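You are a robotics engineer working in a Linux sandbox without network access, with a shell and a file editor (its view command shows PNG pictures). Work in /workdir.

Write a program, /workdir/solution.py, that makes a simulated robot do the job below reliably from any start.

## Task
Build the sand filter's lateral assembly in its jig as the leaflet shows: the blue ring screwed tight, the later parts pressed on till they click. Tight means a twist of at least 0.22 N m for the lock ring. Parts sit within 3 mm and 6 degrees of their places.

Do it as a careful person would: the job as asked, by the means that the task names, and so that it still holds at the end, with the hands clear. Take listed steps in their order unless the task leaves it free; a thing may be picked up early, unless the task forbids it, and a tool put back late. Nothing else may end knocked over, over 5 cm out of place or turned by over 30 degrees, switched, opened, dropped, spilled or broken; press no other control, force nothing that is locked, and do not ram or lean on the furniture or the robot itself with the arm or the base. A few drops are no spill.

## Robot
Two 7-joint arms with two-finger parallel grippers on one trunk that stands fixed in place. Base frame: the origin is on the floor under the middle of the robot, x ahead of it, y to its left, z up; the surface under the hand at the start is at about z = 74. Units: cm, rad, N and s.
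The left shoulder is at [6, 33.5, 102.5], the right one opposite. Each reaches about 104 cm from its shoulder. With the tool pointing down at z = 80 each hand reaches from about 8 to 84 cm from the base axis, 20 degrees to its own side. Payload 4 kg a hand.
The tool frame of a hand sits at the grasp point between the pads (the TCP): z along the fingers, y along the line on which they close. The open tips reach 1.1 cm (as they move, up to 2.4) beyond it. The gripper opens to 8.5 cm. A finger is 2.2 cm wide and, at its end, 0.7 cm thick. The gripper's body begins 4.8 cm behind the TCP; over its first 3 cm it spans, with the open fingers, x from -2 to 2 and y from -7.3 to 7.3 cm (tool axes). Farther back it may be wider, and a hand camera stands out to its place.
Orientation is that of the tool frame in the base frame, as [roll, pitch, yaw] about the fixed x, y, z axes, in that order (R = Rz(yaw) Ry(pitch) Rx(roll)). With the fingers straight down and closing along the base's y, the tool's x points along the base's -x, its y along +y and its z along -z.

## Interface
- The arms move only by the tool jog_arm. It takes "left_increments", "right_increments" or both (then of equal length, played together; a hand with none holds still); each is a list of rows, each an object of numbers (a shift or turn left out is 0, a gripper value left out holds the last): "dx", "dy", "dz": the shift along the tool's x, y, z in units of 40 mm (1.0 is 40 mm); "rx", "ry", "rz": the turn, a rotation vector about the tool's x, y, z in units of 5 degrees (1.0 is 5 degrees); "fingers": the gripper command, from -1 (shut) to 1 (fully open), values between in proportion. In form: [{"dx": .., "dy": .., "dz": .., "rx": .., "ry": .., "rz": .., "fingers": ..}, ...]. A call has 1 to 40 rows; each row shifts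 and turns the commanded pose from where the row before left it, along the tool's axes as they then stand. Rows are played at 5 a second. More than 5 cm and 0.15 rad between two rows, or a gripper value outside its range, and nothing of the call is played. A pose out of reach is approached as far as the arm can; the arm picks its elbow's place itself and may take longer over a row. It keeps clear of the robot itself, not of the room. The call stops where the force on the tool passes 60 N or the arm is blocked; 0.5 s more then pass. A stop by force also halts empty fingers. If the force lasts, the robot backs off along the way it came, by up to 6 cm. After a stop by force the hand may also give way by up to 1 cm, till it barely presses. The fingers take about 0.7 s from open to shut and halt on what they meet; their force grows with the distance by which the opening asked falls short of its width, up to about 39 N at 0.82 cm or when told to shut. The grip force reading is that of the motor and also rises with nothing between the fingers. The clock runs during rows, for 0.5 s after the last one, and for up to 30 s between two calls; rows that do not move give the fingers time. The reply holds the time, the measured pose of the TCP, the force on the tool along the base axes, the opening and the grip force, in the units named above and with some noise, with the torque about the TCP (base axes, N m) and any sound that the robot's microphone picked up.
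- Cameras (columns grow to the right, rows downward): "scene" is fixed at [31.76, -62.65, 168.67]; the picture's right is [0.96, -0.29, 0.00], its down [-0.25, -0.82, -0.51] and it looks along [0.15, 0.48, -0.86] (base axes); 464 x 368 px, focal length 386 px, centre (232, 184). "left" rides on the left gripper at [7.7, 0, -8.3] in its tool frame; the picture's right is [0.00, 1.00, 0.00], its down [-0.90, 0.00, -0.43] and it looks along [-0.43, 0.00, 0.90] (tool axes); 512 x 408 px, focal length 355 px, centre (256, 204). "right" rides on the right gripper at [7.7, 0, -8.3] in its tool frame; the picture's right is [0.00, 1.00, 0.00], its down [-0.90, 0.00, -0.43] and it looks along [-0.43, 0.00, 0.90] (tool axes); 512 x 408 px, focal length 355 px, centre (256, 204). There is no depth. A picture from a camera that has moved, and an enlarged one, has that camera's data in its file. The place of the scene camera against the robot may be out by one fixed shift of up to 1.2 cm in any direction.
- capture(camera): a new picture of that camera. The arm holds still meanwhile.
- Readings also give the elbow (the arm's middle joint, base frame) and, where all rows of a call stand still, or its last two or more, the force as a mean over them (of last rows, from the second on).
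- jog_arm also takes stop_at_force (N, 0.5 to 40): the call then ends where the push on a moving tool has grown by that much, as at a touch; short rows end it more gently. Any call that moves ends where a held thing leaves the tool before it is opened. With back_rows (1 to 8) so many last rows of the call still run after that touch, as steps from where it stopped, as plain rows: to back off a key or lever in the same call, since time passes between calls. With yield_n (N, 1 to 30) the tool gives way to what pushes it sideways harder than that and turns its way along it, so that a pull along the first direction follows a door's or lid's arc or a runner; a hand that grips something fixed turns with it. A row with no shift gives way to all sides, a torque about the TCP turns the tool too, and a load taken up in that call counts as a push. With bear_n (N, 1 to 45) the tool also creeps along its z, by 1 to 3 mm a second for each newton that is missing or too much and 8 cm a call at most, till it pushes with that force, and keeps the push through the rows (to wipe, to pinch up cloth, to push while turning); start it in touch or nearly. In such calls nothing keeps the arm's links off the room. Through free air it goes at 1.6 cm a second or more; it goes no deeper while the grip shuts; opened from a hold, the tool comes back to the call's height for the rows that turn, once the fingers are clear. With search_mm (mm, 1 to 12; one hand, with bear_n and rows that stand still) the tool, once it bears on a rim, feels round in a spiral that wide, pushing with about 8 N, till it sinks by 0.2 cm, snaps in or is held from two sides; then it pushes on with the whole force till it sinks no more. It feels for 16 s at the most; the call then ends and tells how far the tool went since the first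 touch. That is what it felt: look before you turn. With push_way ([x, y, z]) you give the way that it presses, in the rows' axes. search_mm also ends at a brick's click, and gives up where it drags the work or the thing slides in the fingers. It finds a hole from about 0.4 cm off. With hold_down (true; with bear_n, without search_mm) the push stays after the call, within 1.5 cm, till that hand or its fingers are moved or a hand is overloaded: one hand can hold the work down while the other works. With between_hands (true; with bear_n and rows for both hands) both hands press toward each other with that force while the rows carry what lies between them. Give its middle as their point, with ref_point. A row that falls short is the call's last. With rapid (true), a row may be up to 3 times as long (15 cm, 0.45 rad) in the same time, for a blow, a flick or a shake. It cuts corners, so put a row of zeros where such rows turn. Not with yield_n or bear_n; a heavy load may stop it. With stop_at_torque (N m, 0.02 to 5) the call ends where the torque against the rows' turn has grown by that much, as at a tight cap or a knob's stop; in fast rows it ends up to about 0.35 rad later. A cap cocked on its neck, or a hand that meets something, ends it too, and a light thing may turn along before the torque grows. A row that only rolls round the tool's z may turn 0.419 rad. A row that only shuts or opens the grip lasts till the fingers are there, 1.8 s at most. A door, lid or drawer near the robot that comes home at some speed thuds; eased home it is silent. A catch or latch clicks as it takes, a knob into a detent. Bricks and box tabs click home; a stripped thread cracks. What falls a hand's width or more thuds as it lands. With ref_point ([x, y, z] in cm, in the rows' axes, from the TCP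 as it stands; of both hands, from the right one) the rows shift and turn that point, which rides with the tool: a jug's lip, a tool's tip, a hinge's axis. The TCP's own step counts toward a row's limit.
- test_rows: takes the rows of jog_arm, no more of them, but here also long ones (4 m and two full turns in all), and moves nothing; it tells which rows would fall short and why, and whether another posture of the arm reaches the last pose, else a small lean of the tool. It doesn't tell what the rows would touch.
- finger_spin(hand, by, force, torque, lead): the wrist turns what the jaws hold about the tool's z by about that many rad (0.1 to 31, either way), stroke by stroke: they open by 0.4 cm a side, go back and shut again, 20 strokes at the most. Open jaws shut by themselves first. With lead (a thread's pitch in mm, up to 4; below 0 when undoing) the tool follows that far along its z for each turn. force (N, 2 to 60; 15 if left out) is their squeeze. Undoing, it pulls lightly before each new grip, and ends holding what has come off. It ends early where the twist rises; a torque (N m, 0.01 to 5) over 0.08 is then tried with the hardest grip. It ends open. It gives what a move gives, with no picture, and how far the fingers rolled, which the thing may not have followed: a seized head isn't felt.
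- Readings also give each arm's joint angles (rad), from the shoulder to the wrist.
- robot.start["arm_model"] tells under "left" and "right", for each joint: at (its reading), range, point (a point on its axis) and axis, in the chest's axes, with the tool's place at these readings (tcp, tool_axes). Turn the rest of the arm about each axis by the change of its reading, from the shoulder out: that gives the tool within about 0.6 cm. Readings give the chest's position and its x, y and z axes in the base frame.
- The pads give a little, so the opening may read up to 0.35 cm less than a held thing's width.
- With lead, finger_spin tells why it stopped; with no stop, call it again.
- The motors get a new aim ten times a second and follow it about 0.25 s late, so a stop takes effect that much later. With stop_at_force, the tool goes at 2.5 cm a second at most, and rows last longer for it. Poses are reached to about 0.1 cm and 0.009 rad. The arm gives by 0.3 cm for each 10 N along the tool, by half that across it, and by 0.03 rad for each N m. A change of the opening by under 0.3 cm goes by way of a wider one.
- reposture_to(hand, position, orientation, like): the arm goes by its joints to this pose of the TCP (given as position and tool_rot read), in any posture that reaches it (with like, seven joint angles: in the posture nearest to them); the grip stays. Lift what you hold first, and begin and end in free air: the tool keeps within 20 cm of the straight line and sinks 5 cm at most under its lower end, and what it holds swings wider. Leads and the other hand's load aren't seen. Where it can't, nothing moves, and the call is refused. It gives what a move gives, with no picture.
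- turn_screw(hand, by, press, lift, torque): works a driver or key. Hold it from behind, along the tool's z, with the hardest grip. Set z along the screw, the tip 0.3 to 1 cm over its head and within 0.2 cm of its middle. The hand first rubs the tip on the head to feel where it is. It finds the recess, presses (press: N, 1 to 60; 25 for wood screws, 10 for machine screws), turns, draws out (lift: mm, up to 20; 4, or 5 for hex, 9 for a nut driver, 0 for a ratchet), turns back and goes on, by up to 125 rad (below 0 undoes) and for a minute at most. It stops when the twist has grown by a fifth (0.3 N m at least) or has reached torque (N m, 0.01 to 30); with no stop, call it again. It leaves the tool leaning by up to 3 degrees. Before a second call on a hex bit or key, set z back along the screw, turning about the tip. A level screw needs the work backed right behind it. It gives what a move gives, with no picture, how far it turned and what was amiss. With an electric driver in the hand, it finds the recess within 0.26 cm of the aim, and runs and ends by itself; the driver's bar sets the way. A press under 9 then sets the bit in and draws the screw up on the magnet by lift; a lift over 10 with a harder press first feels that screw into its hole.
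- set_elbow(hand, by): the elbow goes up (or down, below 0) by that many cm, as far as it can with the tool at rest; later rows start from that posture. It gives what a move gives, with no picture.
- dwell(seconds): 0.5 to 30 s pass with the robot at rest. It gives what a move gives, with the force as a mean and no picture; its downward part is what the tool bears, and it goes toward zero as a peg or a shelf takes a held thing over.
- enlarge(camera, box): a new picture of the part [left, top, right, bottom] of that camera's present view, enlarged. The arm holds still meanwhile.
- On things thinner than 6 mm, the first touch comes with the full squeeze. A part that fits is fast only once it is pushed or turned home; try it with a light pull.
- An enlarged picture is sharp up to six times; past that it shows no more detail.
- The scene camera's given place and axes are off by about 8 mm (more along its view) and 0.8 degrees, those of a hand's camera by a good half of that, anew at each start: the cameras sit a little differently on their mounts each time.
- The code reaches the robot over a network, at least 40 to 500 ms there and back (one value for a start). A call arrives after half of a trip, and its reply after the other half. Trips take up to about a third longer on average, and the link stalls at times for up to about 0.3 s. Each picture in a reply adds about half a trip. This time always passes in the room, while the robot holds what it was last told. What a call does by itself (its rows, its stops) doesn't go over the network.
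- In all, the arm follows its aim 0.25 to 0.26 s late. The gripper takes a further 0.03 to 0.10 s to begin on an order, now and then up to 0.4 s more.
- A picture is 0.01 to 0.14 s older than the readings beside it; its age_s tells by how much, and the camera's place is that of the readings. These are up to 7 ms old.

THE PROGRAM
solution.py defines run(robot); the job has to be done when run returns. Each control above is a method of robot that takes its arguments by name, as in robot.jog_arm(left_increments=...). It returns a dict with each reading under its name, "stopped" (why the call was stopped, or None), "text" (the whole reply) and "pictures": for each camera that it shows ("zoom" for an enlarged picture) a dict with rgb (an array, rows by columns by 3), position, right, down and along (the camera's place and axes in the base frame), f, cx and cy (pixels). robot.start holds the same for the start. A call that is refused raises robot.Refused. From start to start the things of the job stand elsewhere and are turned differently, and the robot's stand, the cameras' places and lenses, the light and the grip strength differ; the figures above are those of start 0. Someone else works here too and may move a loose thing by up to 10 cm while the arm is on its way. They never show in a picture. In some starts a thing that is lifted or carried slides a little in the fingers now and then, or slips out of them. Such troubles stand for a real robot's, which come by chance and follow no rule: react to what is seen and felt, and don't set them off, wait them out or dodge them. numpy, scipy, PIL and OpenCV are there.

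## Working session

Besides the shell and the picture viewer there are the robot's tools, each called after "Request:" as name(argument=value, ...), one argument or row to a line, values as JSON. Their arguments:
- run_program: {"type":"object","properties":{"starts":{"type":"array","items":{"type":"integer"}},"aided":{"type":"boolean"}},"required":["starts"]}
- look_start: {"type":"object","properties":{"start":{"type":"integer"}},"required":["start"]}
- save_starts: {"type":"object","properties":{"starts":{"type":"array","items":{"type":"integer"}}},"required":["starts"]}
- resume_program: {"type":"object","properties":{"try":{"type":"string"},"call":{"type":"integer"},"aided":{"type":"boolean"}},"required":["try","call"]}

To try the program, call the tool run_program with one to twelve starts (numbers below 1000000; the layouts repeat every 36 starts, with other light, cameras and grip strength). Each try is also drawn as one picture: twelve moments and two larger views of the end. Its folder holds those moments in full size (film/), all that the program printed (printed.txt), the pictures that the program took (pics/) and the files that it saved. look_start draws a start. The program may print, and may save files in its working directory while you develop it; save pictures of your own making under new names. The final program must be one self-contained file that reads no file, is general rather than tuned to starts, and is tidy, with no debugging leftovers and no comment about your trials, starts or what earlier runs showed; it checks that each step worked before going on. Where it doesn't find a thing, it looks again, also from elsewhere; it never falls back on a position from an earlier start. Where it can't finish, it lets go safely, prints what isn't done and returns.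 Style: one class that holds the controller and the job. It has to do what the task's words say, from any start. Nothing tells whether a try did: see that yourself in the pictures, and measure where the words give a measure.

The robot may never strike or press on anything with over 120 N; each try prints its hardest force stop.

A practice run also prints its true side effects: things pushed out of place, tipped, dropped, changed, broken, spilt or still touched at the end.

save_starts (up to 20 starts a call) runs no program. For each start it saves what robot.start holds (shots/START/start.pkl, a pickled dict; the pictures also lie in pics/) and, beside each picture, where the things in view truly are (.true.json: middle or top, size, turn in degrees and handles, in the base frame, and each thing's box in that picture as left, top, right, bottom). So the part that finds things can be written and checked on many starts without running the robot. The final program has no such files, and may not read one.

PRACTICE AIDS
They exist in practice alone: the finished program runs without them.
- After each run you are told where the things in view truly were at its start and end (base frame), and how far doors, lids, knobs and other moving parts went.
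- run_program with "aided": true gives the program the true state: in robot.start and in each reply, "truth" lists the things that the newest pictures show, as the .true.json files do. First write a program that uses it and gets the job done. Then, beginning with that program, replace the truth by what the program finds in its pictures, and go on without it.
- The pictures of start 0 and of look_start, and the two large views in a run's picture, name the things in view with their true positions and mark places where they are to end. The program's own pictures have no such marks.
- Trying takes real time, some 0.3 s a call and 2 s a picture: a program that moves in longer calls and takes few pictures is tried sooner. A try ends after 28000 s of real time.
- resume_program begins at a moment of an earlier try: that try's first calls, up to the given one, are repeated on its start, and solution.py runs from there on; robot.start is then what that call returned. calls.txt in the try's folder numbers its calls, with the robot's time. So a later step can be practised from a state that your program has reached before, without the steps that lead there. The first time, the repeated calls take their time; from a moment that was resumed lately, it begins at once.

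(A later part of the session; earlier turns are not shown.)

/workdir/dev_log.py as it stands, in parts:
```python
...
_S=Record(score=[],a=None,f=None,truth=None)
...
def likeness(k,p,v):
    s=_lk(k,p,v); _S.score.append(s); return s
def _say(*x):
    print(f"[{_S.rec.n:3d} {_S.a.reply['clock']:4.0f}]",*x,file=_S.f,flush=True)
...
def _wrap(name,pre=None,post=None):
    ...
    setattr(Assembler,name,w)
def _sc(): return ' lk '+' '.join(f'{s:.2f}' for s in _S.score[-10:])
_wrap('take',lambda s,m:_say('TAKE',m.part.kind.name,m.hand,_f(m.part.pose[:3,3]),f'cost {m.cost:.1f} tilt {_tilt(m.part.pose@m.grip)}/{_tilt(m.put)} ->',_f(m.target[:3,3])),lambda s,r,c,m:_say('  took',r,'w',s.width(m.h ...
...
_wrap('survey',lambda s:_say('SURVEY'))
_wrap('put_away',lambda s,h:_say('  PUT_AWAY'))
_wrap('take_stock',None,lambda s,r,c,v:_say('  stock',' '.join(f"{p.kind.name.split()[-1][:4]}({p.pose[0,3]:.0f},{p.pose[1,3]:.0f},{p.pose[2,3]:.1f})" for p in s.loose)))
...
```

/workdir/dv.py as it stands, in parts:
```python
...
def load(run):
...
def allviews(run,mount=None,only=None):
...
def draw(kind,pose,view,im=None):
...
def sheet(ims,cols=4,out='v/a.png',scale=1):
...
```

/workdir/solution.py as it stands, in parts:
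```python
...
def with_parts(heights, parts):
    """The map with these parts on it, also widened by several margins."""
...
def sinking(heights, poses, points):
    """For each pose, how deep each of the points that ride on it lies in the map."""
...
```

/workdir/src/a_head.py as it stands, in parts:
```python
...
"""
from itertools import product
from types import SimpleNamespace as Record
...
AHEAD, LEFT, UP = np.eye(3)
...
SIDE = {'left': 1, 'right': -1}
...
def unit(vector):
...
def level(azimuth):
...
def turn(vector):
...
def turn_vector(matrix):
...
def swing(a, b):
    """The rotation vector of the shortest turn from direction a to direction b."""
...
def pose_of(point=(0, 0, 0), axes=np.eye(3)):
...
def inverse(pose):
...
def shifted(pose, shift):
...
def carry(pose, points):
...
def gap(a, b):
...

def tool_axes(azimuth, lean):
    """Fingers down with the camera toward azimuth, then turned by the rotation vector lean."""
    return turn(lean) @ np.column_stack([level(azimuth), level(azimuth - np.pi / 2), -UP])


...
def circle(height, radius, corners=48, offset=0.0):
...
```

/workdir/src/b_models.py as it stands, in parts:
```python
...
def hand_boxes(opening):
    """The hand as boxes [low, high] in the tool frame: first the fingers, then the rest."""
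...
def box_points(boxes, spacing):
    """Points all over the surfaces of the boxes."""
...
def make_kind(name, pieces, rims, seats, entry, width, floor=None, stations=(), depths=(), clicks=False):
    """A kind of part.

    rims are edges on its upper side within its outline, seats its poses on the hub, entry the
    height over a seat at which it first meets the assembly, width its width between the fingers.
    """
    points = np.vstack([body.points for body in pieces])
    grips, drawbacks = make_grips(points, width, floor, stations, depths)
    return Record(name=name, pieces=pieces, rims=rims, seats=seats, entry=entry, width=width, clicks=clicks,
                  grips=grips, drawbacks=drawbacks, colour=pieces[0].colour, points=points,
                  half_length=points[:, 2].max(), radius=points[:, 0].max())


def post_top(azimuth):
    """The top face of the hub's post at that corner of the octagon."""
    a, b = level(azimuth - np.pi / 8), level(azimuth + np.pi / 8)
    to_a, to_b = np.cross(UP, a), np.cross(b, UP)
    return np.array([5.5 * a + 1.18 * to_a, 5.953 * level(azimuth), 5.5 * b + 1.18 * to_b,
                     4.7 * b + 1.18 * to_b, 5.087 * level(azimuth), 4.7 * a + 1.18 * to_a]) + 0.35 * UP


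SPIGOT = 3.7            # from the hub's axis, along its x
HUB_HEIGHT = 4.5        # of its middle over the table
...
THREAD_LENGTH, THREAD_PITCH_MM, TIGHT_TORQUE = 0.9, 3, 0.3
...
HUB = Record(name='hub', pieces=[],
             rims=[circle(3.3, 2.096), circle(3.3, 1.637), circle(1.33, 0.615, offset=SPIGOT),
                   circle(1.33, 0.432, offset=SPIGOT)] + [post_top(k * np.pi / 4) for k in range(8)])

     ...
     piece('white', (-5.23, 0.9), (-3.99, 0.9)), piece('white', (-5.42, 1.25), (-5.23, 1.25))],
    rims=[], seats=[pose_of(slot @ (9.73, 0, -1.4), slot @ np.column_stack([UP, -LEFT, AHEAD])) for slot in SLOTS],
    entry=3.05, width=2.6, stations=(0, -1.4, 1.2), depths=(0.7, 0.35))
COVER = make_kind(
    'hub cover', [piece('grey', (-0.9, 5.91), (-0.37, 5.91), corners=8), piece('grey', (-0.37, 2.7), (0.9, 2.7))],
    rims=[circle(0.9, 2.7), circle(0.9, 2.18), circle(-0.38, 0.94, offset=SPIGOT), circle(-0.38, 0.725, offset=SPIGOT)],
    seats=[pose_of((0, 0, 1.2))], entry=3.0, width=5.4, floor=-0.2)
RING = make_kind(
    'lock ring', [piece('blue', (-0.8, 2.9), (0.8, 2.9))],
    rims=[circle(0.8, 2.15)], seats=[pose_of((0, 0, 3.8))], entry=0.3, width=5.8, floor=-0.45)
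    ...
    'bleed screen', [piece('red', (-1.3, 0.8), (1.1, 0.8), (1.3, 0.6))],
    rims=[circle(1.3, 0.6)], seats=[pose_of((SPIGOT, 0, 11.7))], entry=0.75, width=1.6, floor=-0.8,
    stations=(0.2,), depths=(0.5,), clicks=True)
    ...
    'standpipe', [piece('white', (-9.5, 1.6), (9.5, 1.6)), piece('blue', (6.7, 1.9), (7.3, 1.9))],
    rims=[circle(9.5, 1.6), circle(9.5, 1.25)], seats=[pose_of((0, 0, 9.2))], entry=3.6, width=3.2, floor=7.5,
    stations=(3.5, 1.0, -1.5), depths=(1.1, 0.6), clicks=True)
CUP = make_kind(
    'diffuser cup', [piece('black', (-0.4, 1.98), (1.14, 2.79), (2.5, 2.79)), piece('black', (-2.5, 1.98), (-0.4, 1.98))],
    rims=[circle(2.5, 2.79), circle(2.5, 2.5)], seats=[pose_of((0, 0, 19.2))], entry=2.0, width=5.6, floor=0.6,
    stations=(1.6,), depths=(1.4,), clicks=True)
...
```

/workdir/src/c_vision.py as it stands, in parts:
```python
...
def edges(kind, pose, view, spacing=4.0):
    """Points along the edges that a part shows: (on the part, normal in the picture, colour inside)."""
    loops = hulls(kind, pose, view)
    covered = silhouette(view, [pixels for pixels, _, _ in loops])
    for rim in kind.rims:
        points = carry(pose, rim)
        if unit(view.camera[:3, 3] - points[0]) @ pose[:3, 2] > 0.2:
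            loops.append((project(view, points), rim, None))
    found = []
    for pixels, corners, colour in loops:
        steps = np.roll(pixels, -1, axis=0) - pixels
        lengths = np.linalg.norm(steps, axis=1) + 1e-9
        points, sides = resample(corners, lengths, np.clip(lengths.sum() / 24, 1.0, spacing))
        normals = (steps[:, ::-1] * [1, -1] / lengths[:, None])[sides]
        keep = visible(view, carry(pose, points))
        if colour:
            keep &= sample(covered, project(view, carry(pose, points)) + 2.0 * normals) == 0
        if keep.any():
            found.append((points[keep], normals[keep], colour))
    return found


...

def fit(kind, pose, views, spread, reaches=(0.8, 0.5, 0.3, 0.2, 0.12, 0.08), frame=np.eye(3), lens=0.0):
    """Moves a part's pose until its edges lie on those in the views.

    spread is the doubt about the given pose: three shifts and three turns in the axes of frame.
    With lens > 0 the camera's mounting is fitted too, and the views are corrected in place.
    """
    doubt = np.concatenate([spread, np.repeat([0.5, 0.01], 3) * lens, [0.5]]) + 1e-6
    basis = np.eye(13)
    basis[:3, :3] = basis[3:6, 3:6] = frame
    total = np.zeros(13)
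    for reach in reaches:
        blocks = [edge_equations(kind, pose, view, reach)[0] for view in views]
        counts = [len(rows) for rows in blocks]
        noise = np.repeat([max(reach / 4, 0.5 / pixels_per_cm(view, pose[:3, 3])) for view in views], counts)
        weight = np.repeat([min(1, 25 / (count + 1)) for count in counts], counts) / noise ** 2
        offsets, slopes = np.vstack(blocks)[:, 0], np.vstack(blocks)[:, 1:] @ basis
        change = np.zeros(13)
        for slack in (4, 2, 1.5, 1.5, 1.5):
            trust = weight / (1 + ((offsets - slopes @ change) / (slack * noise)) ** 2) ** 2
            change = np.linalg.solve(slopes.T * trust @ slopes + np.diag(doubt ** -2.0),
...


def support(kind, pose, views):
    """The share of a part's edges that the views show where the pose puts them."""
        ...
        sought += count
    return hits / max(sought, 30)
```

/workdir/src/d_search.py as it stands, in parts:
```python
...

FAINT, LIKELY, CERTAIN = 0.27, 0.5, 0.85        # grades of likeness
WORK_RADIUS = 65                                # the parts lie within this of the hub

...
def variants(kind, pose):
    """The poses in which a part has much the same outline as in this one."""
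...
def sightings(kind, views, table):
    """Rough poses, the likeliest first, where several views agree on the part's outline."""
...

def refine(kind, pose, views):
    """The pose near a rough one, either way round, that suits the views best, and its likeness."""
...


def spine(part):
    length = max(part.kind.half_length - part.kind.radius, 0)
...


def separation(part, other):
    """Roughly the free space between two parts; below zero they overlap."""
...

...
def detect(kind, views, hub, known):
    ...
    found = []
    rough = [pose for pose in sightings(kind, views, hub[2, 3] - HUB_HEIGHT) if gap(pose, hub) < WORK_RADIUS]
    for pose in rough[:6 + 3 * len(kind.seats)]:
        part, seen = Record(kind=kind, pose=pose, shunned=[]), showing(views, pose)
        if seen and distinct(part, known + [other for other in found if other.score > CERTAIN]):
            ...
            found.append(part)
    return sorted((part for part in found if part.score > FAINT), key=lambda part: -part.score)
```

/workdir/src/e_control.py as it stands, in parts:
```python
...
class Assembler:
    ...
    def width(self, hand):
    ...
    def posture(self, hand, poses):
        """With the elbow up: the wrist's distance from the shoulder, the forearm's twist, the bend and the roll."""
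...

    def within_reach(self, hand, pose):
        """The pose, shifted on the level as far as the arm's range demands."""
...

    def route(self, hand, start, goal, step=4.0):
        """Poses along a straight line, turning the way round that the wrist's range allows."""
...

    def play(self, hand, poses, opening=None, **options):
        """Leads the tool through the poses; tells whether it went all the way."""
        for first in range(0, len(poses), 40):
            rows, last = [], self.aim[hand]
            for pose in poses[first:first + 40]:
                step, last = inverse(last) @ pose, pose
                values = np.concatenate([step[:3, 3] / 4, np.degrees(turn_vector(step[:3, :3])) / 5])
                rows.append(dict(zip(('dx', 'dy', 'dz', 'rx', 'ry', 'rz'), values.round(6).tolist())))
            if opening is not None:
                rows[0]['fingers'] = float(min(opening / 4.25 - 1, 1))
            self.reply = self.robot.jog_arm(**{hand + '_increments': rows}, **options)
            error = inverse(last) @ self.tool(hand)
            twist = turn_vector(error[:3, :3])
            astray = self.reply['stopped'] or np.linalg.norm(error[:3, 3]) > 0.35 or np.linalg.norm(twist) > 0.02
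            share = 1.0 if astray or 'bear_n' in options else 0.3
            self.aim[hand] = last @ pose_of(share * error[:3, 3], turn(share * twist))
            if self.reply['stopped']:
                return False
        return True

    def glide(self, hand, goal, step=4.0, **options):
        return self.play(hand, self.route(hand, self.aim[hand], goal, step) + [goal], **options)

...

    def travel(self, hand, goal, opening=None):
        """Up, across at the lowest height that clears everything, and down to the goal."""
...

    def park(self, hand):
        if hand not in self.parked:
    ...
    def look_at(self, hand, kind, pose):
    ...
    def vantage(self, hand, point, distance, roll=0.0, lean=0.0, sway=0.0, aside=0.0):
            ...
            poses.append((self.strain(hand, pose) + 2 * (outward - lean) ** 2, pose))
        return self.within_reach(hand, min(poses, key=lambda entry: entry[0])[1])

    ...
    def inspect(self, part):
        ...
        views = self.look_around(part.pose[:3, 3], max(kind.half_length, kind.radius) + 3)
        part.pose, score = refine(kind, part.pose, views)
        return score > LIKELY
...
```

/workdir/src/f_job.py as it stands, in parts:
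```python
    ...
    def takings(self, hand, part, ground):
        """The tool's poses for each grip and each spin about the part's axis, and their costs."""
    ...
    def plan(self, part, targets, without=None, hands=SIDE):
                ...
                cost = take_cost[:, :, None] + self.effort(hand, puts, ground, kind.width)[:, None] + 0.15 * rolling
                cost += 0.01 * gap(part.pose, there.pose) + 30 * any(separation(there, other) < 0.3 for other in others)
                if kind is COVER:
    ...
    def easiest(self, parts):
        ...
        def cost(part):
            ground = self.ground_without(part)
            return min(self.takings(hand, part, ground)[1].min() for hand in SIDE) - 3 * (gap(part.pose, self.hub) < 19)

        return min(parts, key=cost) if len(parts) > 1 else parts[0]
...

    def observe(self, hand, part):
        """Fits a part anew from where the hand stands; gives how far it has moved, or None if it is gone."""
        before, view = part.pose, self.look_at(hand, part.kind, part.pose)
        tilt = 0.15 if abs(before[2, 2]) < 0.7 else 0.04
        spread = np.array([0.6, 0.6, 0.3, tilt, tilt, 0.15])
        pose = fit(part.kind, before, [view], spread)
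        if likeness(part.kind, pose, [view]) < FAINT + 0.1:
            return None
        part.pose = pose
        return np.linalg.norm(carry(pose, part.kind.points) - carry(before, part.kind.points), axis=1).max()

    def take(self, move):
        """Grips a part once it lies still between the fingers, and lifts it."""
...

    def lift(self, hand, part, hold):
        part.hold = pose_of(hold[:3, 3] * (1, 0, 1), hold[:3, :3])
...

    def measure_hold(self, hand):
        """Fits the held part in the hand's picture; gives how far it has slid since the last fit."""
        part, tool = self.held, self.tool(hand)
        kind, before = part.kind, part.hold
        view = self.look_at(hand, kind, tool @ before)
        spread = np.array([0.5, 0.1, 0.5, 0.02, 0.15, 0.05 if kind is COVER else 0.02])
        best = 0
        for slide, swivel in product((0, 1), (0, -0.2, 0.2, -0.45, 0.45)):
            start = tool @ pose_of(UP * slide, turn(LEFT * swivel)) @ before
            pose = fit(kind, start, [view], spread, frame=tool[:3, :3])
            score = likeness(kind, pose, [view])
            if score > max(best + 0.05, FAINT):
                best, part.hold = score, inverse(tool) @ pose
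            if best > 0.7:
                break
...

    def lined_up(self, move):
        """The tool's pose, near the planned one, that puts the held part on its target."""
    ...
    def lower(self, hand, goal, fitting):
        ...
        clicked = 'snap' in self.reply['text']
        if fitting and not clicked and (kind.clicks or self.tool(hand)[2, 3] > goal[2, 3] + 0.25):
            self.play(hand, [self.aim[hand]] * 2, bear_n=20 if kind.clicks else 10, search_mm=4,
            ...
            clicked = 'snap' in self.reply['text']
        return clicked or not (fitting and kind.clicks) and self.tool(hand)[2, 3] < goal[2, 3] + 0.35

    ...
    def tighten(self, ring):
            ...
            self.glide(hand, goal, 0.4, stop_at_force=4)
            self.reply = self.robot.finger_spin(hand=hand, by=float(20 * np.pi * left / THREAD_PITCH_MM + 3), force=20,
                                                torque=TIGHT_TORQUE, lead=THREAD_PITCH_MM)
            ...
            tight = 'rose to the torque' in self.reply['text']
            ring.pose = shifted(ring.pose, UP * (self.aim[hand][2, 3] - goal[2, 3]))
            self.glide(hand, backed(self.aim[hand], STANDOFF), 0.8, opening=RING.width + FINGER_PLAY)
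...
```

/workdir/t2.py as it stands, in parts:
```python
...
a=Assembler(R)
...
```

View /workdir/v/a.png

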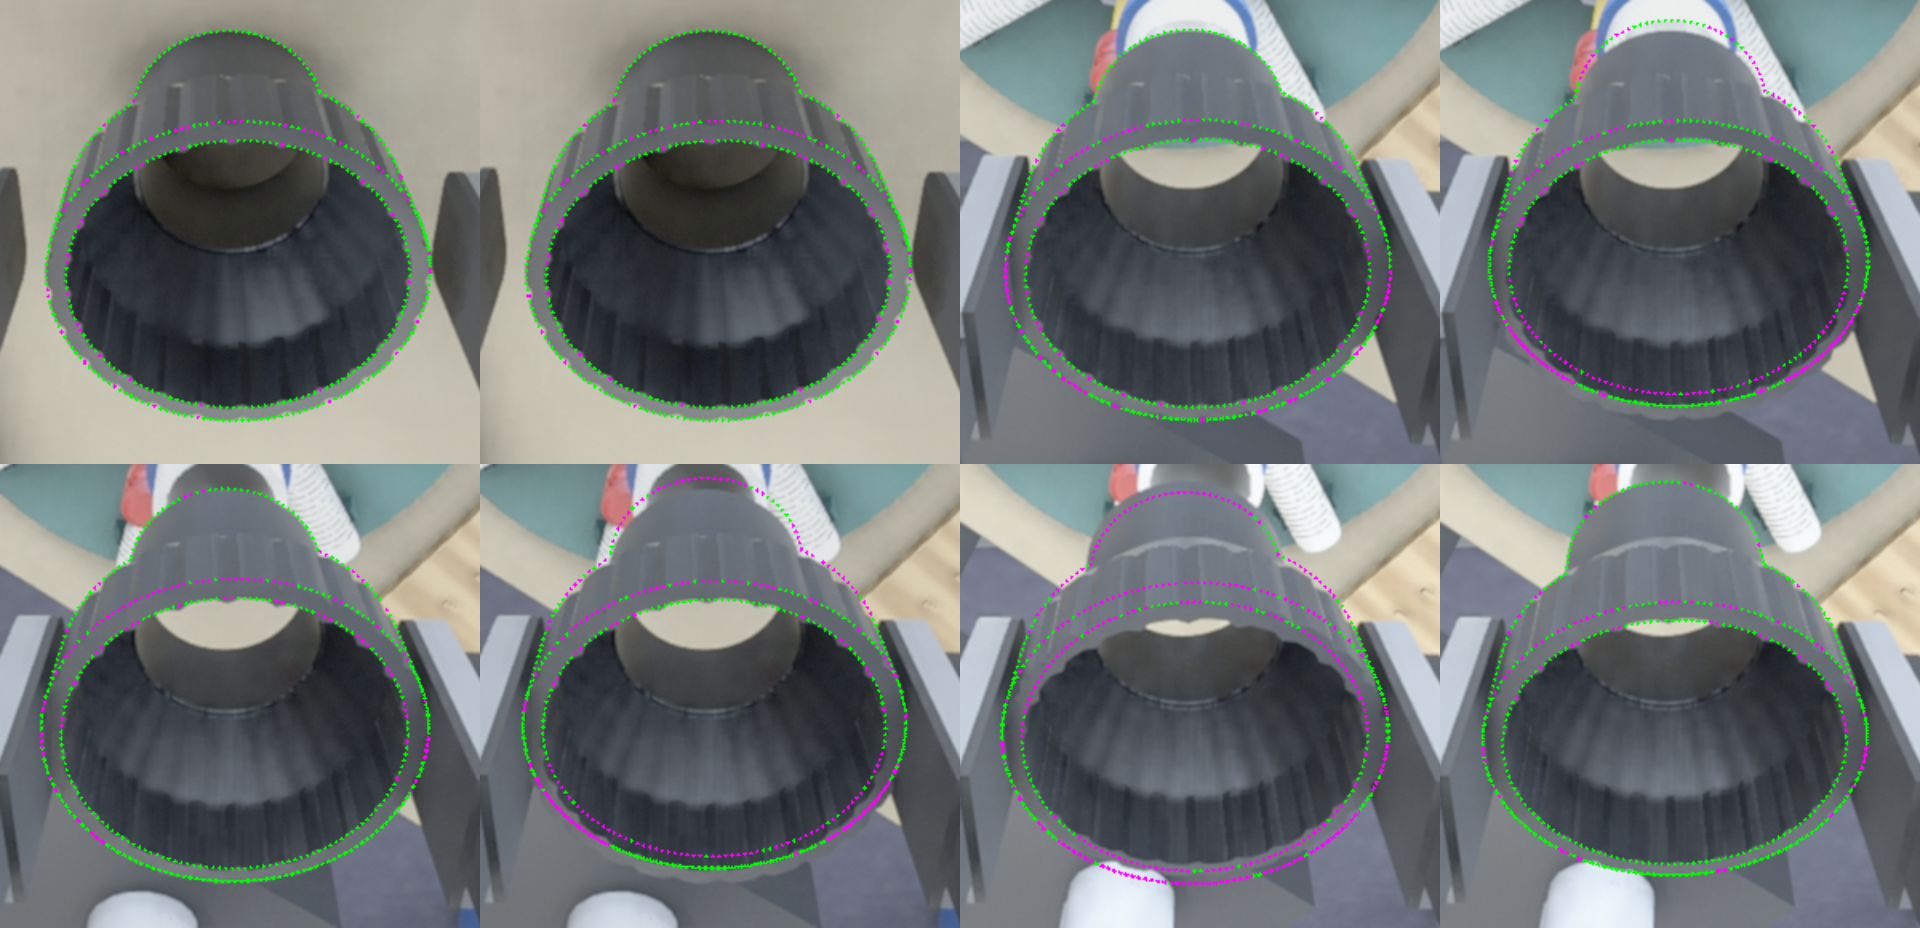

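```bash
cd /workdir && python3 - <<'E'
def sub(f,a,b,n=1):
    s=open(f).read(); assert s.count(a)>=1,(f,a); open(f,'w').write(s.replace(a,b) if n==0 else s.replace(a,b,n))
def between(f,a,b,new):
    s=open(f).read(); i=s.index(a); j=s.index(b,i) if b else len(s); open(f,'w').write(s[:i]+new+s[j:])
M,V,D,E_,F='src/b_models.py','src/c_vision.py','src/d_search.py','src/e_control.py','src/f_job.py'
sub(M,"+ 0.35 * UP","+ 0.3 * UP")
sub(M,"[circle(3.3, 2.096), circle(3.3, 1.637), circle(1.33, 0.615, offset=SPIGOT),\n                   circle(1.33, 0.432","[circle(3.25, 2.096), circle(3.25, 1.637), circle(1.28, 0.615, offset=SPIGOT),\n                   circle(1.28, 0.432")
sub(M,"(9.73, 0, -1.4)","(9.73, 0, -1.35)")
sub(M,"rims are edges on its upper side within its outline, seats its poses on the hub, entry the\n    height over","rims are edges within its outline, seen from where they run anticlockwise; seats are its poses on\n    the hub, entry the height over")
sub(M,"rims=[circle(1.3, 0.6)]","rims=[circle(1.3, 0.6), circle(-1.3, 0.8)[::-1], circle(-1.3, 0.42)[::-1]]")
sub(M,"rims=[circle(9.5, 1.6), circle(9.5, 1.25)]","rims=[circle(9.5, 1.6), circle(9.5, 1.25), circle(-9.5, 1.25)[::-1]]")
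sub(M,"rims=[circle(2.5, 2.79), circle(2.5, 2.5)]","rims=[circle(2.5, 2.79), circle(2.5, 2.5), circle(-2.5, 1.65)[::-1]]")
sub(V,"""        if unit(view.camera[:3, 3] - points[0]) @ pose[:3, 2] > 0.2:
""","""        if unit(view.camera[:3, 3] - points[0]) @ unit(np.cross(points[1] - points[0], points[2] - points[1])) > 0.2:
""")
sub(V,"def fit(kind, pose, views, spread, reaches=(0.8, 0.5, 0.3, 0.2, 0.12, 0.08), frame","def fit(kind, pose, views, spread, reaches, frame")
sub(V,"""    return hits / max(sought, 30)
""",'''    return hits / max(sought, 30)


def track(kind, guesses, views, spread, frame=np.eye(3)):
    """The best of a narrow and a wide fit from each guess in turn, until one is convincing, and its support."""
    best, most = guesses[0], 0
    for guess in guesses:
        for reaches in ((0.2, 0.15, 0.1, 0.08), (0.8, 0.5, 0.3, 0.2, 0.12, 0.08)):
            pose = fit(kind, guess, views, spread, reaches, frame)
            share = support(kind, pose, views)
            if share > most + 0.02:
                best, most = pose, share
        if most > 0.75:
            break
    return best, most
''')
between(D,"def refine","def spine",'''def refine(kind, pose, views, tilt=None):
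    """The pose near a rough one, either way round, that suits the views best, and its likeness."""
    tilt = tilt or (0.15 if pose[2, 2] < 0.7 else 0.02)
    spread = np.array([1, 1, 0.7, tilt, tilt, 0.2])
    pose = fit(kind, pose, views, spread, (0.9, 0.6, 0.4, 0.25))
    tried = [fit(kind, other, views, spread / 2, (0.3, 0.15, 0.1)) for other in variants(kind, pose)]
    return max(((other, likeness(kind, other, views)) for other in tried), key=lambda entry: entry[1])


def refine_any_way(kind, pose, views):
    """Like refine, but a stubby part that doesn't match is tried in every attitude."""
    found = [refine(kind, pose, views)]
    if found[0][1] < 0.75 and kind.half_length < 2 * kind.radius:
        for number in range(24):
            height = 1 - number / 12
            axis = np.sqrt(1 - height ** 2) * level(2.4 * number) + height * UP
            found.append(refine(kind, pose_of(pose[:3, 3], turn(swing(UP, axis))), views, 0.3))
    return max(found, key=lambda entry: entry[1])


''')
sub(D,"""    rough = [pose for pose in sightings(kind, views, hub[2, 3] - HUB_HEIGHT) if gap(pose, hub) < WORK_RADIUS]
""","""    rough = [pose for pose in sightings(kind, views, hub[2, 3] - HUB_HEIGHT)
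             if gap(pose, hub) < WORK_RADIUS and pose[0, 3] < FARTHEST]
""")
sub(D,"WORK_RADIUS = 65                                # the parts lie within this of the hub","WORK_RADIUS, FARTHEST = 68, 98                  # parts are sought so far from the hub and so far ahead")
sub(D,"if part.score > FAINT), key","if part.score > FAINT), key")
sub(D,"FAINT, LIKELY, CERTAIN = 0.27, 0.5, 0.85 ","FAINT, LIKELY, CERTAIN = 0.2, 0.55, 0.85 ")

between(E_,"    def within_reach","    def route",'''    def eased(self, hand, pose):
        """The pose, leaned out or in about the TCP as far as the arm's range demands."""
        leans = np.linspace(-0.9, 0.9, 181)
        poses = np.repeat(pose[None], len(leans), axis=0)
        poses[:, :3, :3] = turn(np.outer(leans, unit(np.cross(pose[:3, 3] - self.shoulder[hand], UP)))) @ pose[:3, :3]
        distance, _, bend, _ = self.posture(hand, poses)
        excess = np.maximum([(distance - 72) / 20, (26 - distance) / 20, bend - 1.88], 0).sum(axis=0)
        return poses[np.argmin(100 * excess + abs(leans))]

''')
between(E_,"    def play","    def glide",'''    def play(self, hand, poses, opening=None, **options):
        """Leads the tool through the poses; tells whether it went all the way."""
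        while poses:
            poses = list(subdivided(self.aim[hand], poses))
            rows, last = [], self.aim[hand]
            for pose in poses[:40]:
                step, last = inverse(last) @ pose, pose
                values = np.concatenate([step[:3, 3] / 4, np.degrees(turn_vector(step[:3, :3])) / 5])
                rows.append(dict(zip(('dx', 'dy', 'dz', 'rx', 'ry', 'rz'), values.round(6).tolist())))
            if opening is not None:
                rows[0]['fingers'] = float(min(opening / 4.25 - 1, 1))
            self.reply, poses = self.robot.jog_arm(**{hand + '_increments': rows}, **options), poses[40:]
            error = inverse(last) @ self.tool(hand)
            shift, twist = error[:3, 3], turn_vector(error[:3, :3])
            astray = max(np.linalg.norm(shift) / 0.35, np.linalg.norm(twist) / 0.02)
            share = 1.0 if astray > 1 or self.reply['stopped'] or 'bear_n' in options else 0.3
            self.aim[hand] = last @ pose_of(share * shift, turn(share * twist))
            if self.reply['stopped'] or astray > 4:
                return False
        return True

''')
between(E_,"    def travel","    def park",'''    def way(self, hand, goal, opening):
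        """Poses up, across and down to the goal that clear everything; a held part is kept low where it can be."""
        points = box_points(hand_boxes(max(self.width(hand), opening or 0)), 2.0)
        if self.held:
            part = Record(kind=self.held.kind, pose=self.held.hold)
            points = np.vstack([points, carry(part.pose, part.kind.points[::4]), spine(part)])
        ground = np.maximum(with_parts(self.heights, self.loose + self.seated).wide, self.table + 3) + 2
        start = self.aim[hand]
        across = [start] + self.route(hand, start, pose_of((*goal[:2, 3], start[2, 3]), goal[:3, :3]), 2.0)
        heights = np.full(len(across), -np.inf)
        heights[0], heights[-1] = start[2, 3], goal[2, 3]
        steps = np.arange(len(across))
        sag = abs(steps[:, None] - steps) * (3.0 if self.held else 0.0)
        poses = np.array(across)
        for _ in range(3):
            heights = np.max(np.maximum(heights, poses[:, 2, 3] + sinking(ground, poses, points).max(axis=1)) - sag, axis=1)
            poses = np.array([self.eased(hand, pose_of((*pose[:2, 3], height), pose[:3, :3]))
                              for pose, height in zip(across, heights)])
        up = self.route(hand, start, pose_of(poses[0, :3, 3], start[:3, :3]), 3.0)
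        down = self.route(hand, pose_of(poses[-1, :3, 3], goal[:3, :3]), goal, 3.0)
        return [self.eased(hand, pose) for pose in up] + thinned(poses) + [self.eased(hand, pose) for pose in down]

    def travel(self, hand, goal, opening=None):
        """Brings the tool to the goal over whatever is in between; tells whether it got there."""
        for _ in range(2):
            if self.play(hand, self.way(hand, goal, opening) + [goal] * 2, opening):
                return True
            if self.reply['stopped']:
                break
            self.untangle(hand)
        return False

    def untangle(self, hand):
        """Lifts the tool clear and takes the arm back to the posture that it began with."""
        tool = self.aim[hand]
        lifted = self.route(hand, tool, shifted(tool, UP * max(self.table + 44 - tool[2, 3], 0)))
        self.play(hand, [self.eased(hand, pose) for pose in lifted])
        start = self.robot.start
        if self.tool(hand)[2, 3] > self.table + 38:
            with suppress(self.robot.Refused):
                self.reply = self.robot.reposture_to(
                    hand=hand, position=[*start[hand + '_position'][:2], self.table + 48],
                    orientation=start[hand + '_tool_rot'], like=start[hand + '_joint angles'])
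                self.aim[hand] = self.tool(hand)

''')
sub(E_,"return self.within_reach(hand, min(poses","return self.eased(hand, min(poses")
sub(E_,"part.pose, score = refine(kind, part.pose, views)","part.pose, score = refine_any_way(kind, part.pose, views)")
sub('src/a_head.py',"from itertools","from contextlib import suppress\nfrom itertools")
sub('src/a_head.py',"def tool_axes",'''def rows_between(a, b):
    """How many rows of jog_arm it takes from one pose to another."""
    return max(gap(a, b) / 4.5, np.linalg.norm(turn_vector(a[:3, :3].T @ b[:3, :3])) / 0.145)


def subdivided(last, poses):
    """The poses that follow last, with more between those that are too far apart for one row."""
    for pose in poses:
        count = max(int(np.ceil(rows_between(last, pose) - 1e-6)), 1)
        twist = turn_vector(last[:3, :3].T @ pose[:3, :3])
        for share in np.arange(1, count + 1) / count:
            yield pose_of(last[:3, 3] + share * (pose - last)[:3, 3], last[:3, :3] @ turn(share * twist))
        last = pose


def thinned(poses):
    """The poses without those that one row can pass over."""
    kept = [poses[0]]
    for pose, following in zip(poses[1:], poses[2:]):
        if rows_between(kept[-1], following) > 1:
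            kept.append(pose)
    return kept + [poses[-1]]


def tool_axes''')

between(F,"    def observe","    def take(",'''    def observe(self, hand, part):
        """Fits a part anew from where the hand stands; gives how far it has moved, or None if it is gone."""
        before, view = part.pose, self.look_at(hand, part.kind, part.pose)
        tilt = 0.05 if abs(before[2, 2]) < 0.7 else 0.02
        pose, share = track(part.kind, [before], [view], np.array([0.6, 0.6, 0.2, tilt, tilt, 0.15]))
        if share < LIKELY or likeness(part.kind, pose, [view]) < FAINT:
            return None
        part.pose = pose
        return motion(part.kind, before, pose)

''')
s=open(F).read(); a=s.index("    def take("); b=s.index("    def lift")
s=s[:a]+s[a:b].replace("motion","moved")+s[b:]; open(F,'w').write(s)
between(F,"    def measure_hold","    def lined_up",'''    def measure_hold(self, hand):
        """Fits the held part in the hand's picture; gives how far it has slid since the last fit."""
        part, tool = self.held, self.tool(hand)
        kind, before = part.kind, part.hold
        view = self.look_at(hand, kind, tool @ before)
        spread = np.array([0.5, 0.1, 0.5, 0.02, 0.15, 0.05 if kind is COVER else 0.02])
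        guesses = [tool @ pose_of(UP * slide, turn(LEFT * swivel)) @ before
                   for slide, swivel in product((0, 1), (0, -0.15, 0.15, -0.4, 0.4))]
        pose, share = track(kind, guesses, [view], spread, tool[:3, :3])
        if share > 2 * FAINT:
            part.hold = inverse(tool) @ pose
        return motion(kind, before, part.hold)

''')
sub(D,"def separation",'''def motion(kind, before, after):
    """How far the farthest-moved point of a part goes from one pose to another."""
    return np.linalg.norm(carry(after, kind.points) - carry(before, kind.points), axis=1).max()


def separation''')
sub(F,"> goal[2, 3] + 0.25):","> goal[2, 3] + (0.15 if kind is RING else 0.4)):")
sub(F,"< goal[2, 3] + 0.35","< goal[2, 3] + 0.4")
between(F,"            self.reply = self.robot.finger_spin","            ring.pose = shifted",'''            rolled, tight = 0, False
            while not tight and rolled < 20 * np.pi * left / THREAD_PITCH_MM + 4:
                self.reply = self.robot.finger_spin(hand=hand, by=8, force=20, torque=TIGHT_TORQUE, lead=THREAD_PITCH_MM)
                rolled, tight = rolled + 8, 'rose to the torque' in self.reply['text']
            self.aim[hand] = self.tool(hand)
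''')
sub(F,"cost += 0.01 * gap(part.pose, there.pose) + 30","cost += 0.4 * (hand in self.parked) + 0.01 * gap(part.pose, there.pose)\n                cost += 30")
sub(F,"""            return min(self.takings(hand, part, ground)[1].min() for hand in SIDE) - 3 * (gap(part.pose, self.hub) < 19)
""","""            return min(self.takings(hand, part, ground)[1].min() + 0.6 * (hand in self.parked)
                       for hand in SIDE) - 3 * (gap(part.pose, self.hub) < 19)
""")
s=open('dev_log.py').read()
s=s.replace("def _say(","_tr=track\ndef track(*a,**k):\n    r=_tr(*a,**k); _S.score.append(r[1]); return r\ndef _say(").replace("_S.score[-10:]","sorted(_S.score)[::-1][:3]")
s=s.replace("_wrap('put_away'","_wrap('untangle',lambda s,h:_say('  UNTANGLE',s.reply[h+'_joint angles'],s.reply['text'][-330:-80].replace('\\n',' | ')))\n_wrap('put_away'")
open('dev_log.py','w').write(s)
E
python3 - <<'E'
from dv import *
import solution
d,L=load('017_start1'); c=pickle.load(open('runs/017_start1/cal.pkl','rb'))
for ns,start in (((338,340),(59.19,-22.70,76.78)),((404,406),(59.73,-22.44,76.84)),((520,522),(58.87,-22.74,76.66))):
    ks=[n for n,name,kw,r in L if name=='enlarge' and n<=ns[1]][-2:]
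    V=allviews('017_start1',c['mount'],only=set(ks)); t0=time.time()
    p,s=refine_any_way(CUP,pose_of(start,turn(swing(UP,level(1.)))),V); print(ks,p[:3,3],p[:3,2],s,time.time()-t0)
sheet([draw(CUP,p,v) for v in V],2)
E
```

```text
[338, 340] [ 59.181 -22.111  76.917] [ 0.674 -0.739 -0.009] 0.7990543735224587 7.462252616882324
[404, 406] [ 59.208 -22.124  76.839] [ 0.675 -0.738 -0.009] 0.850356294536817 7.151986598968506
[520, 522] [ 59.195 -22.11   76.808] [ 0.674 -0.738 -0.01 ] 0.8557919621749409 7.121846437454224
```

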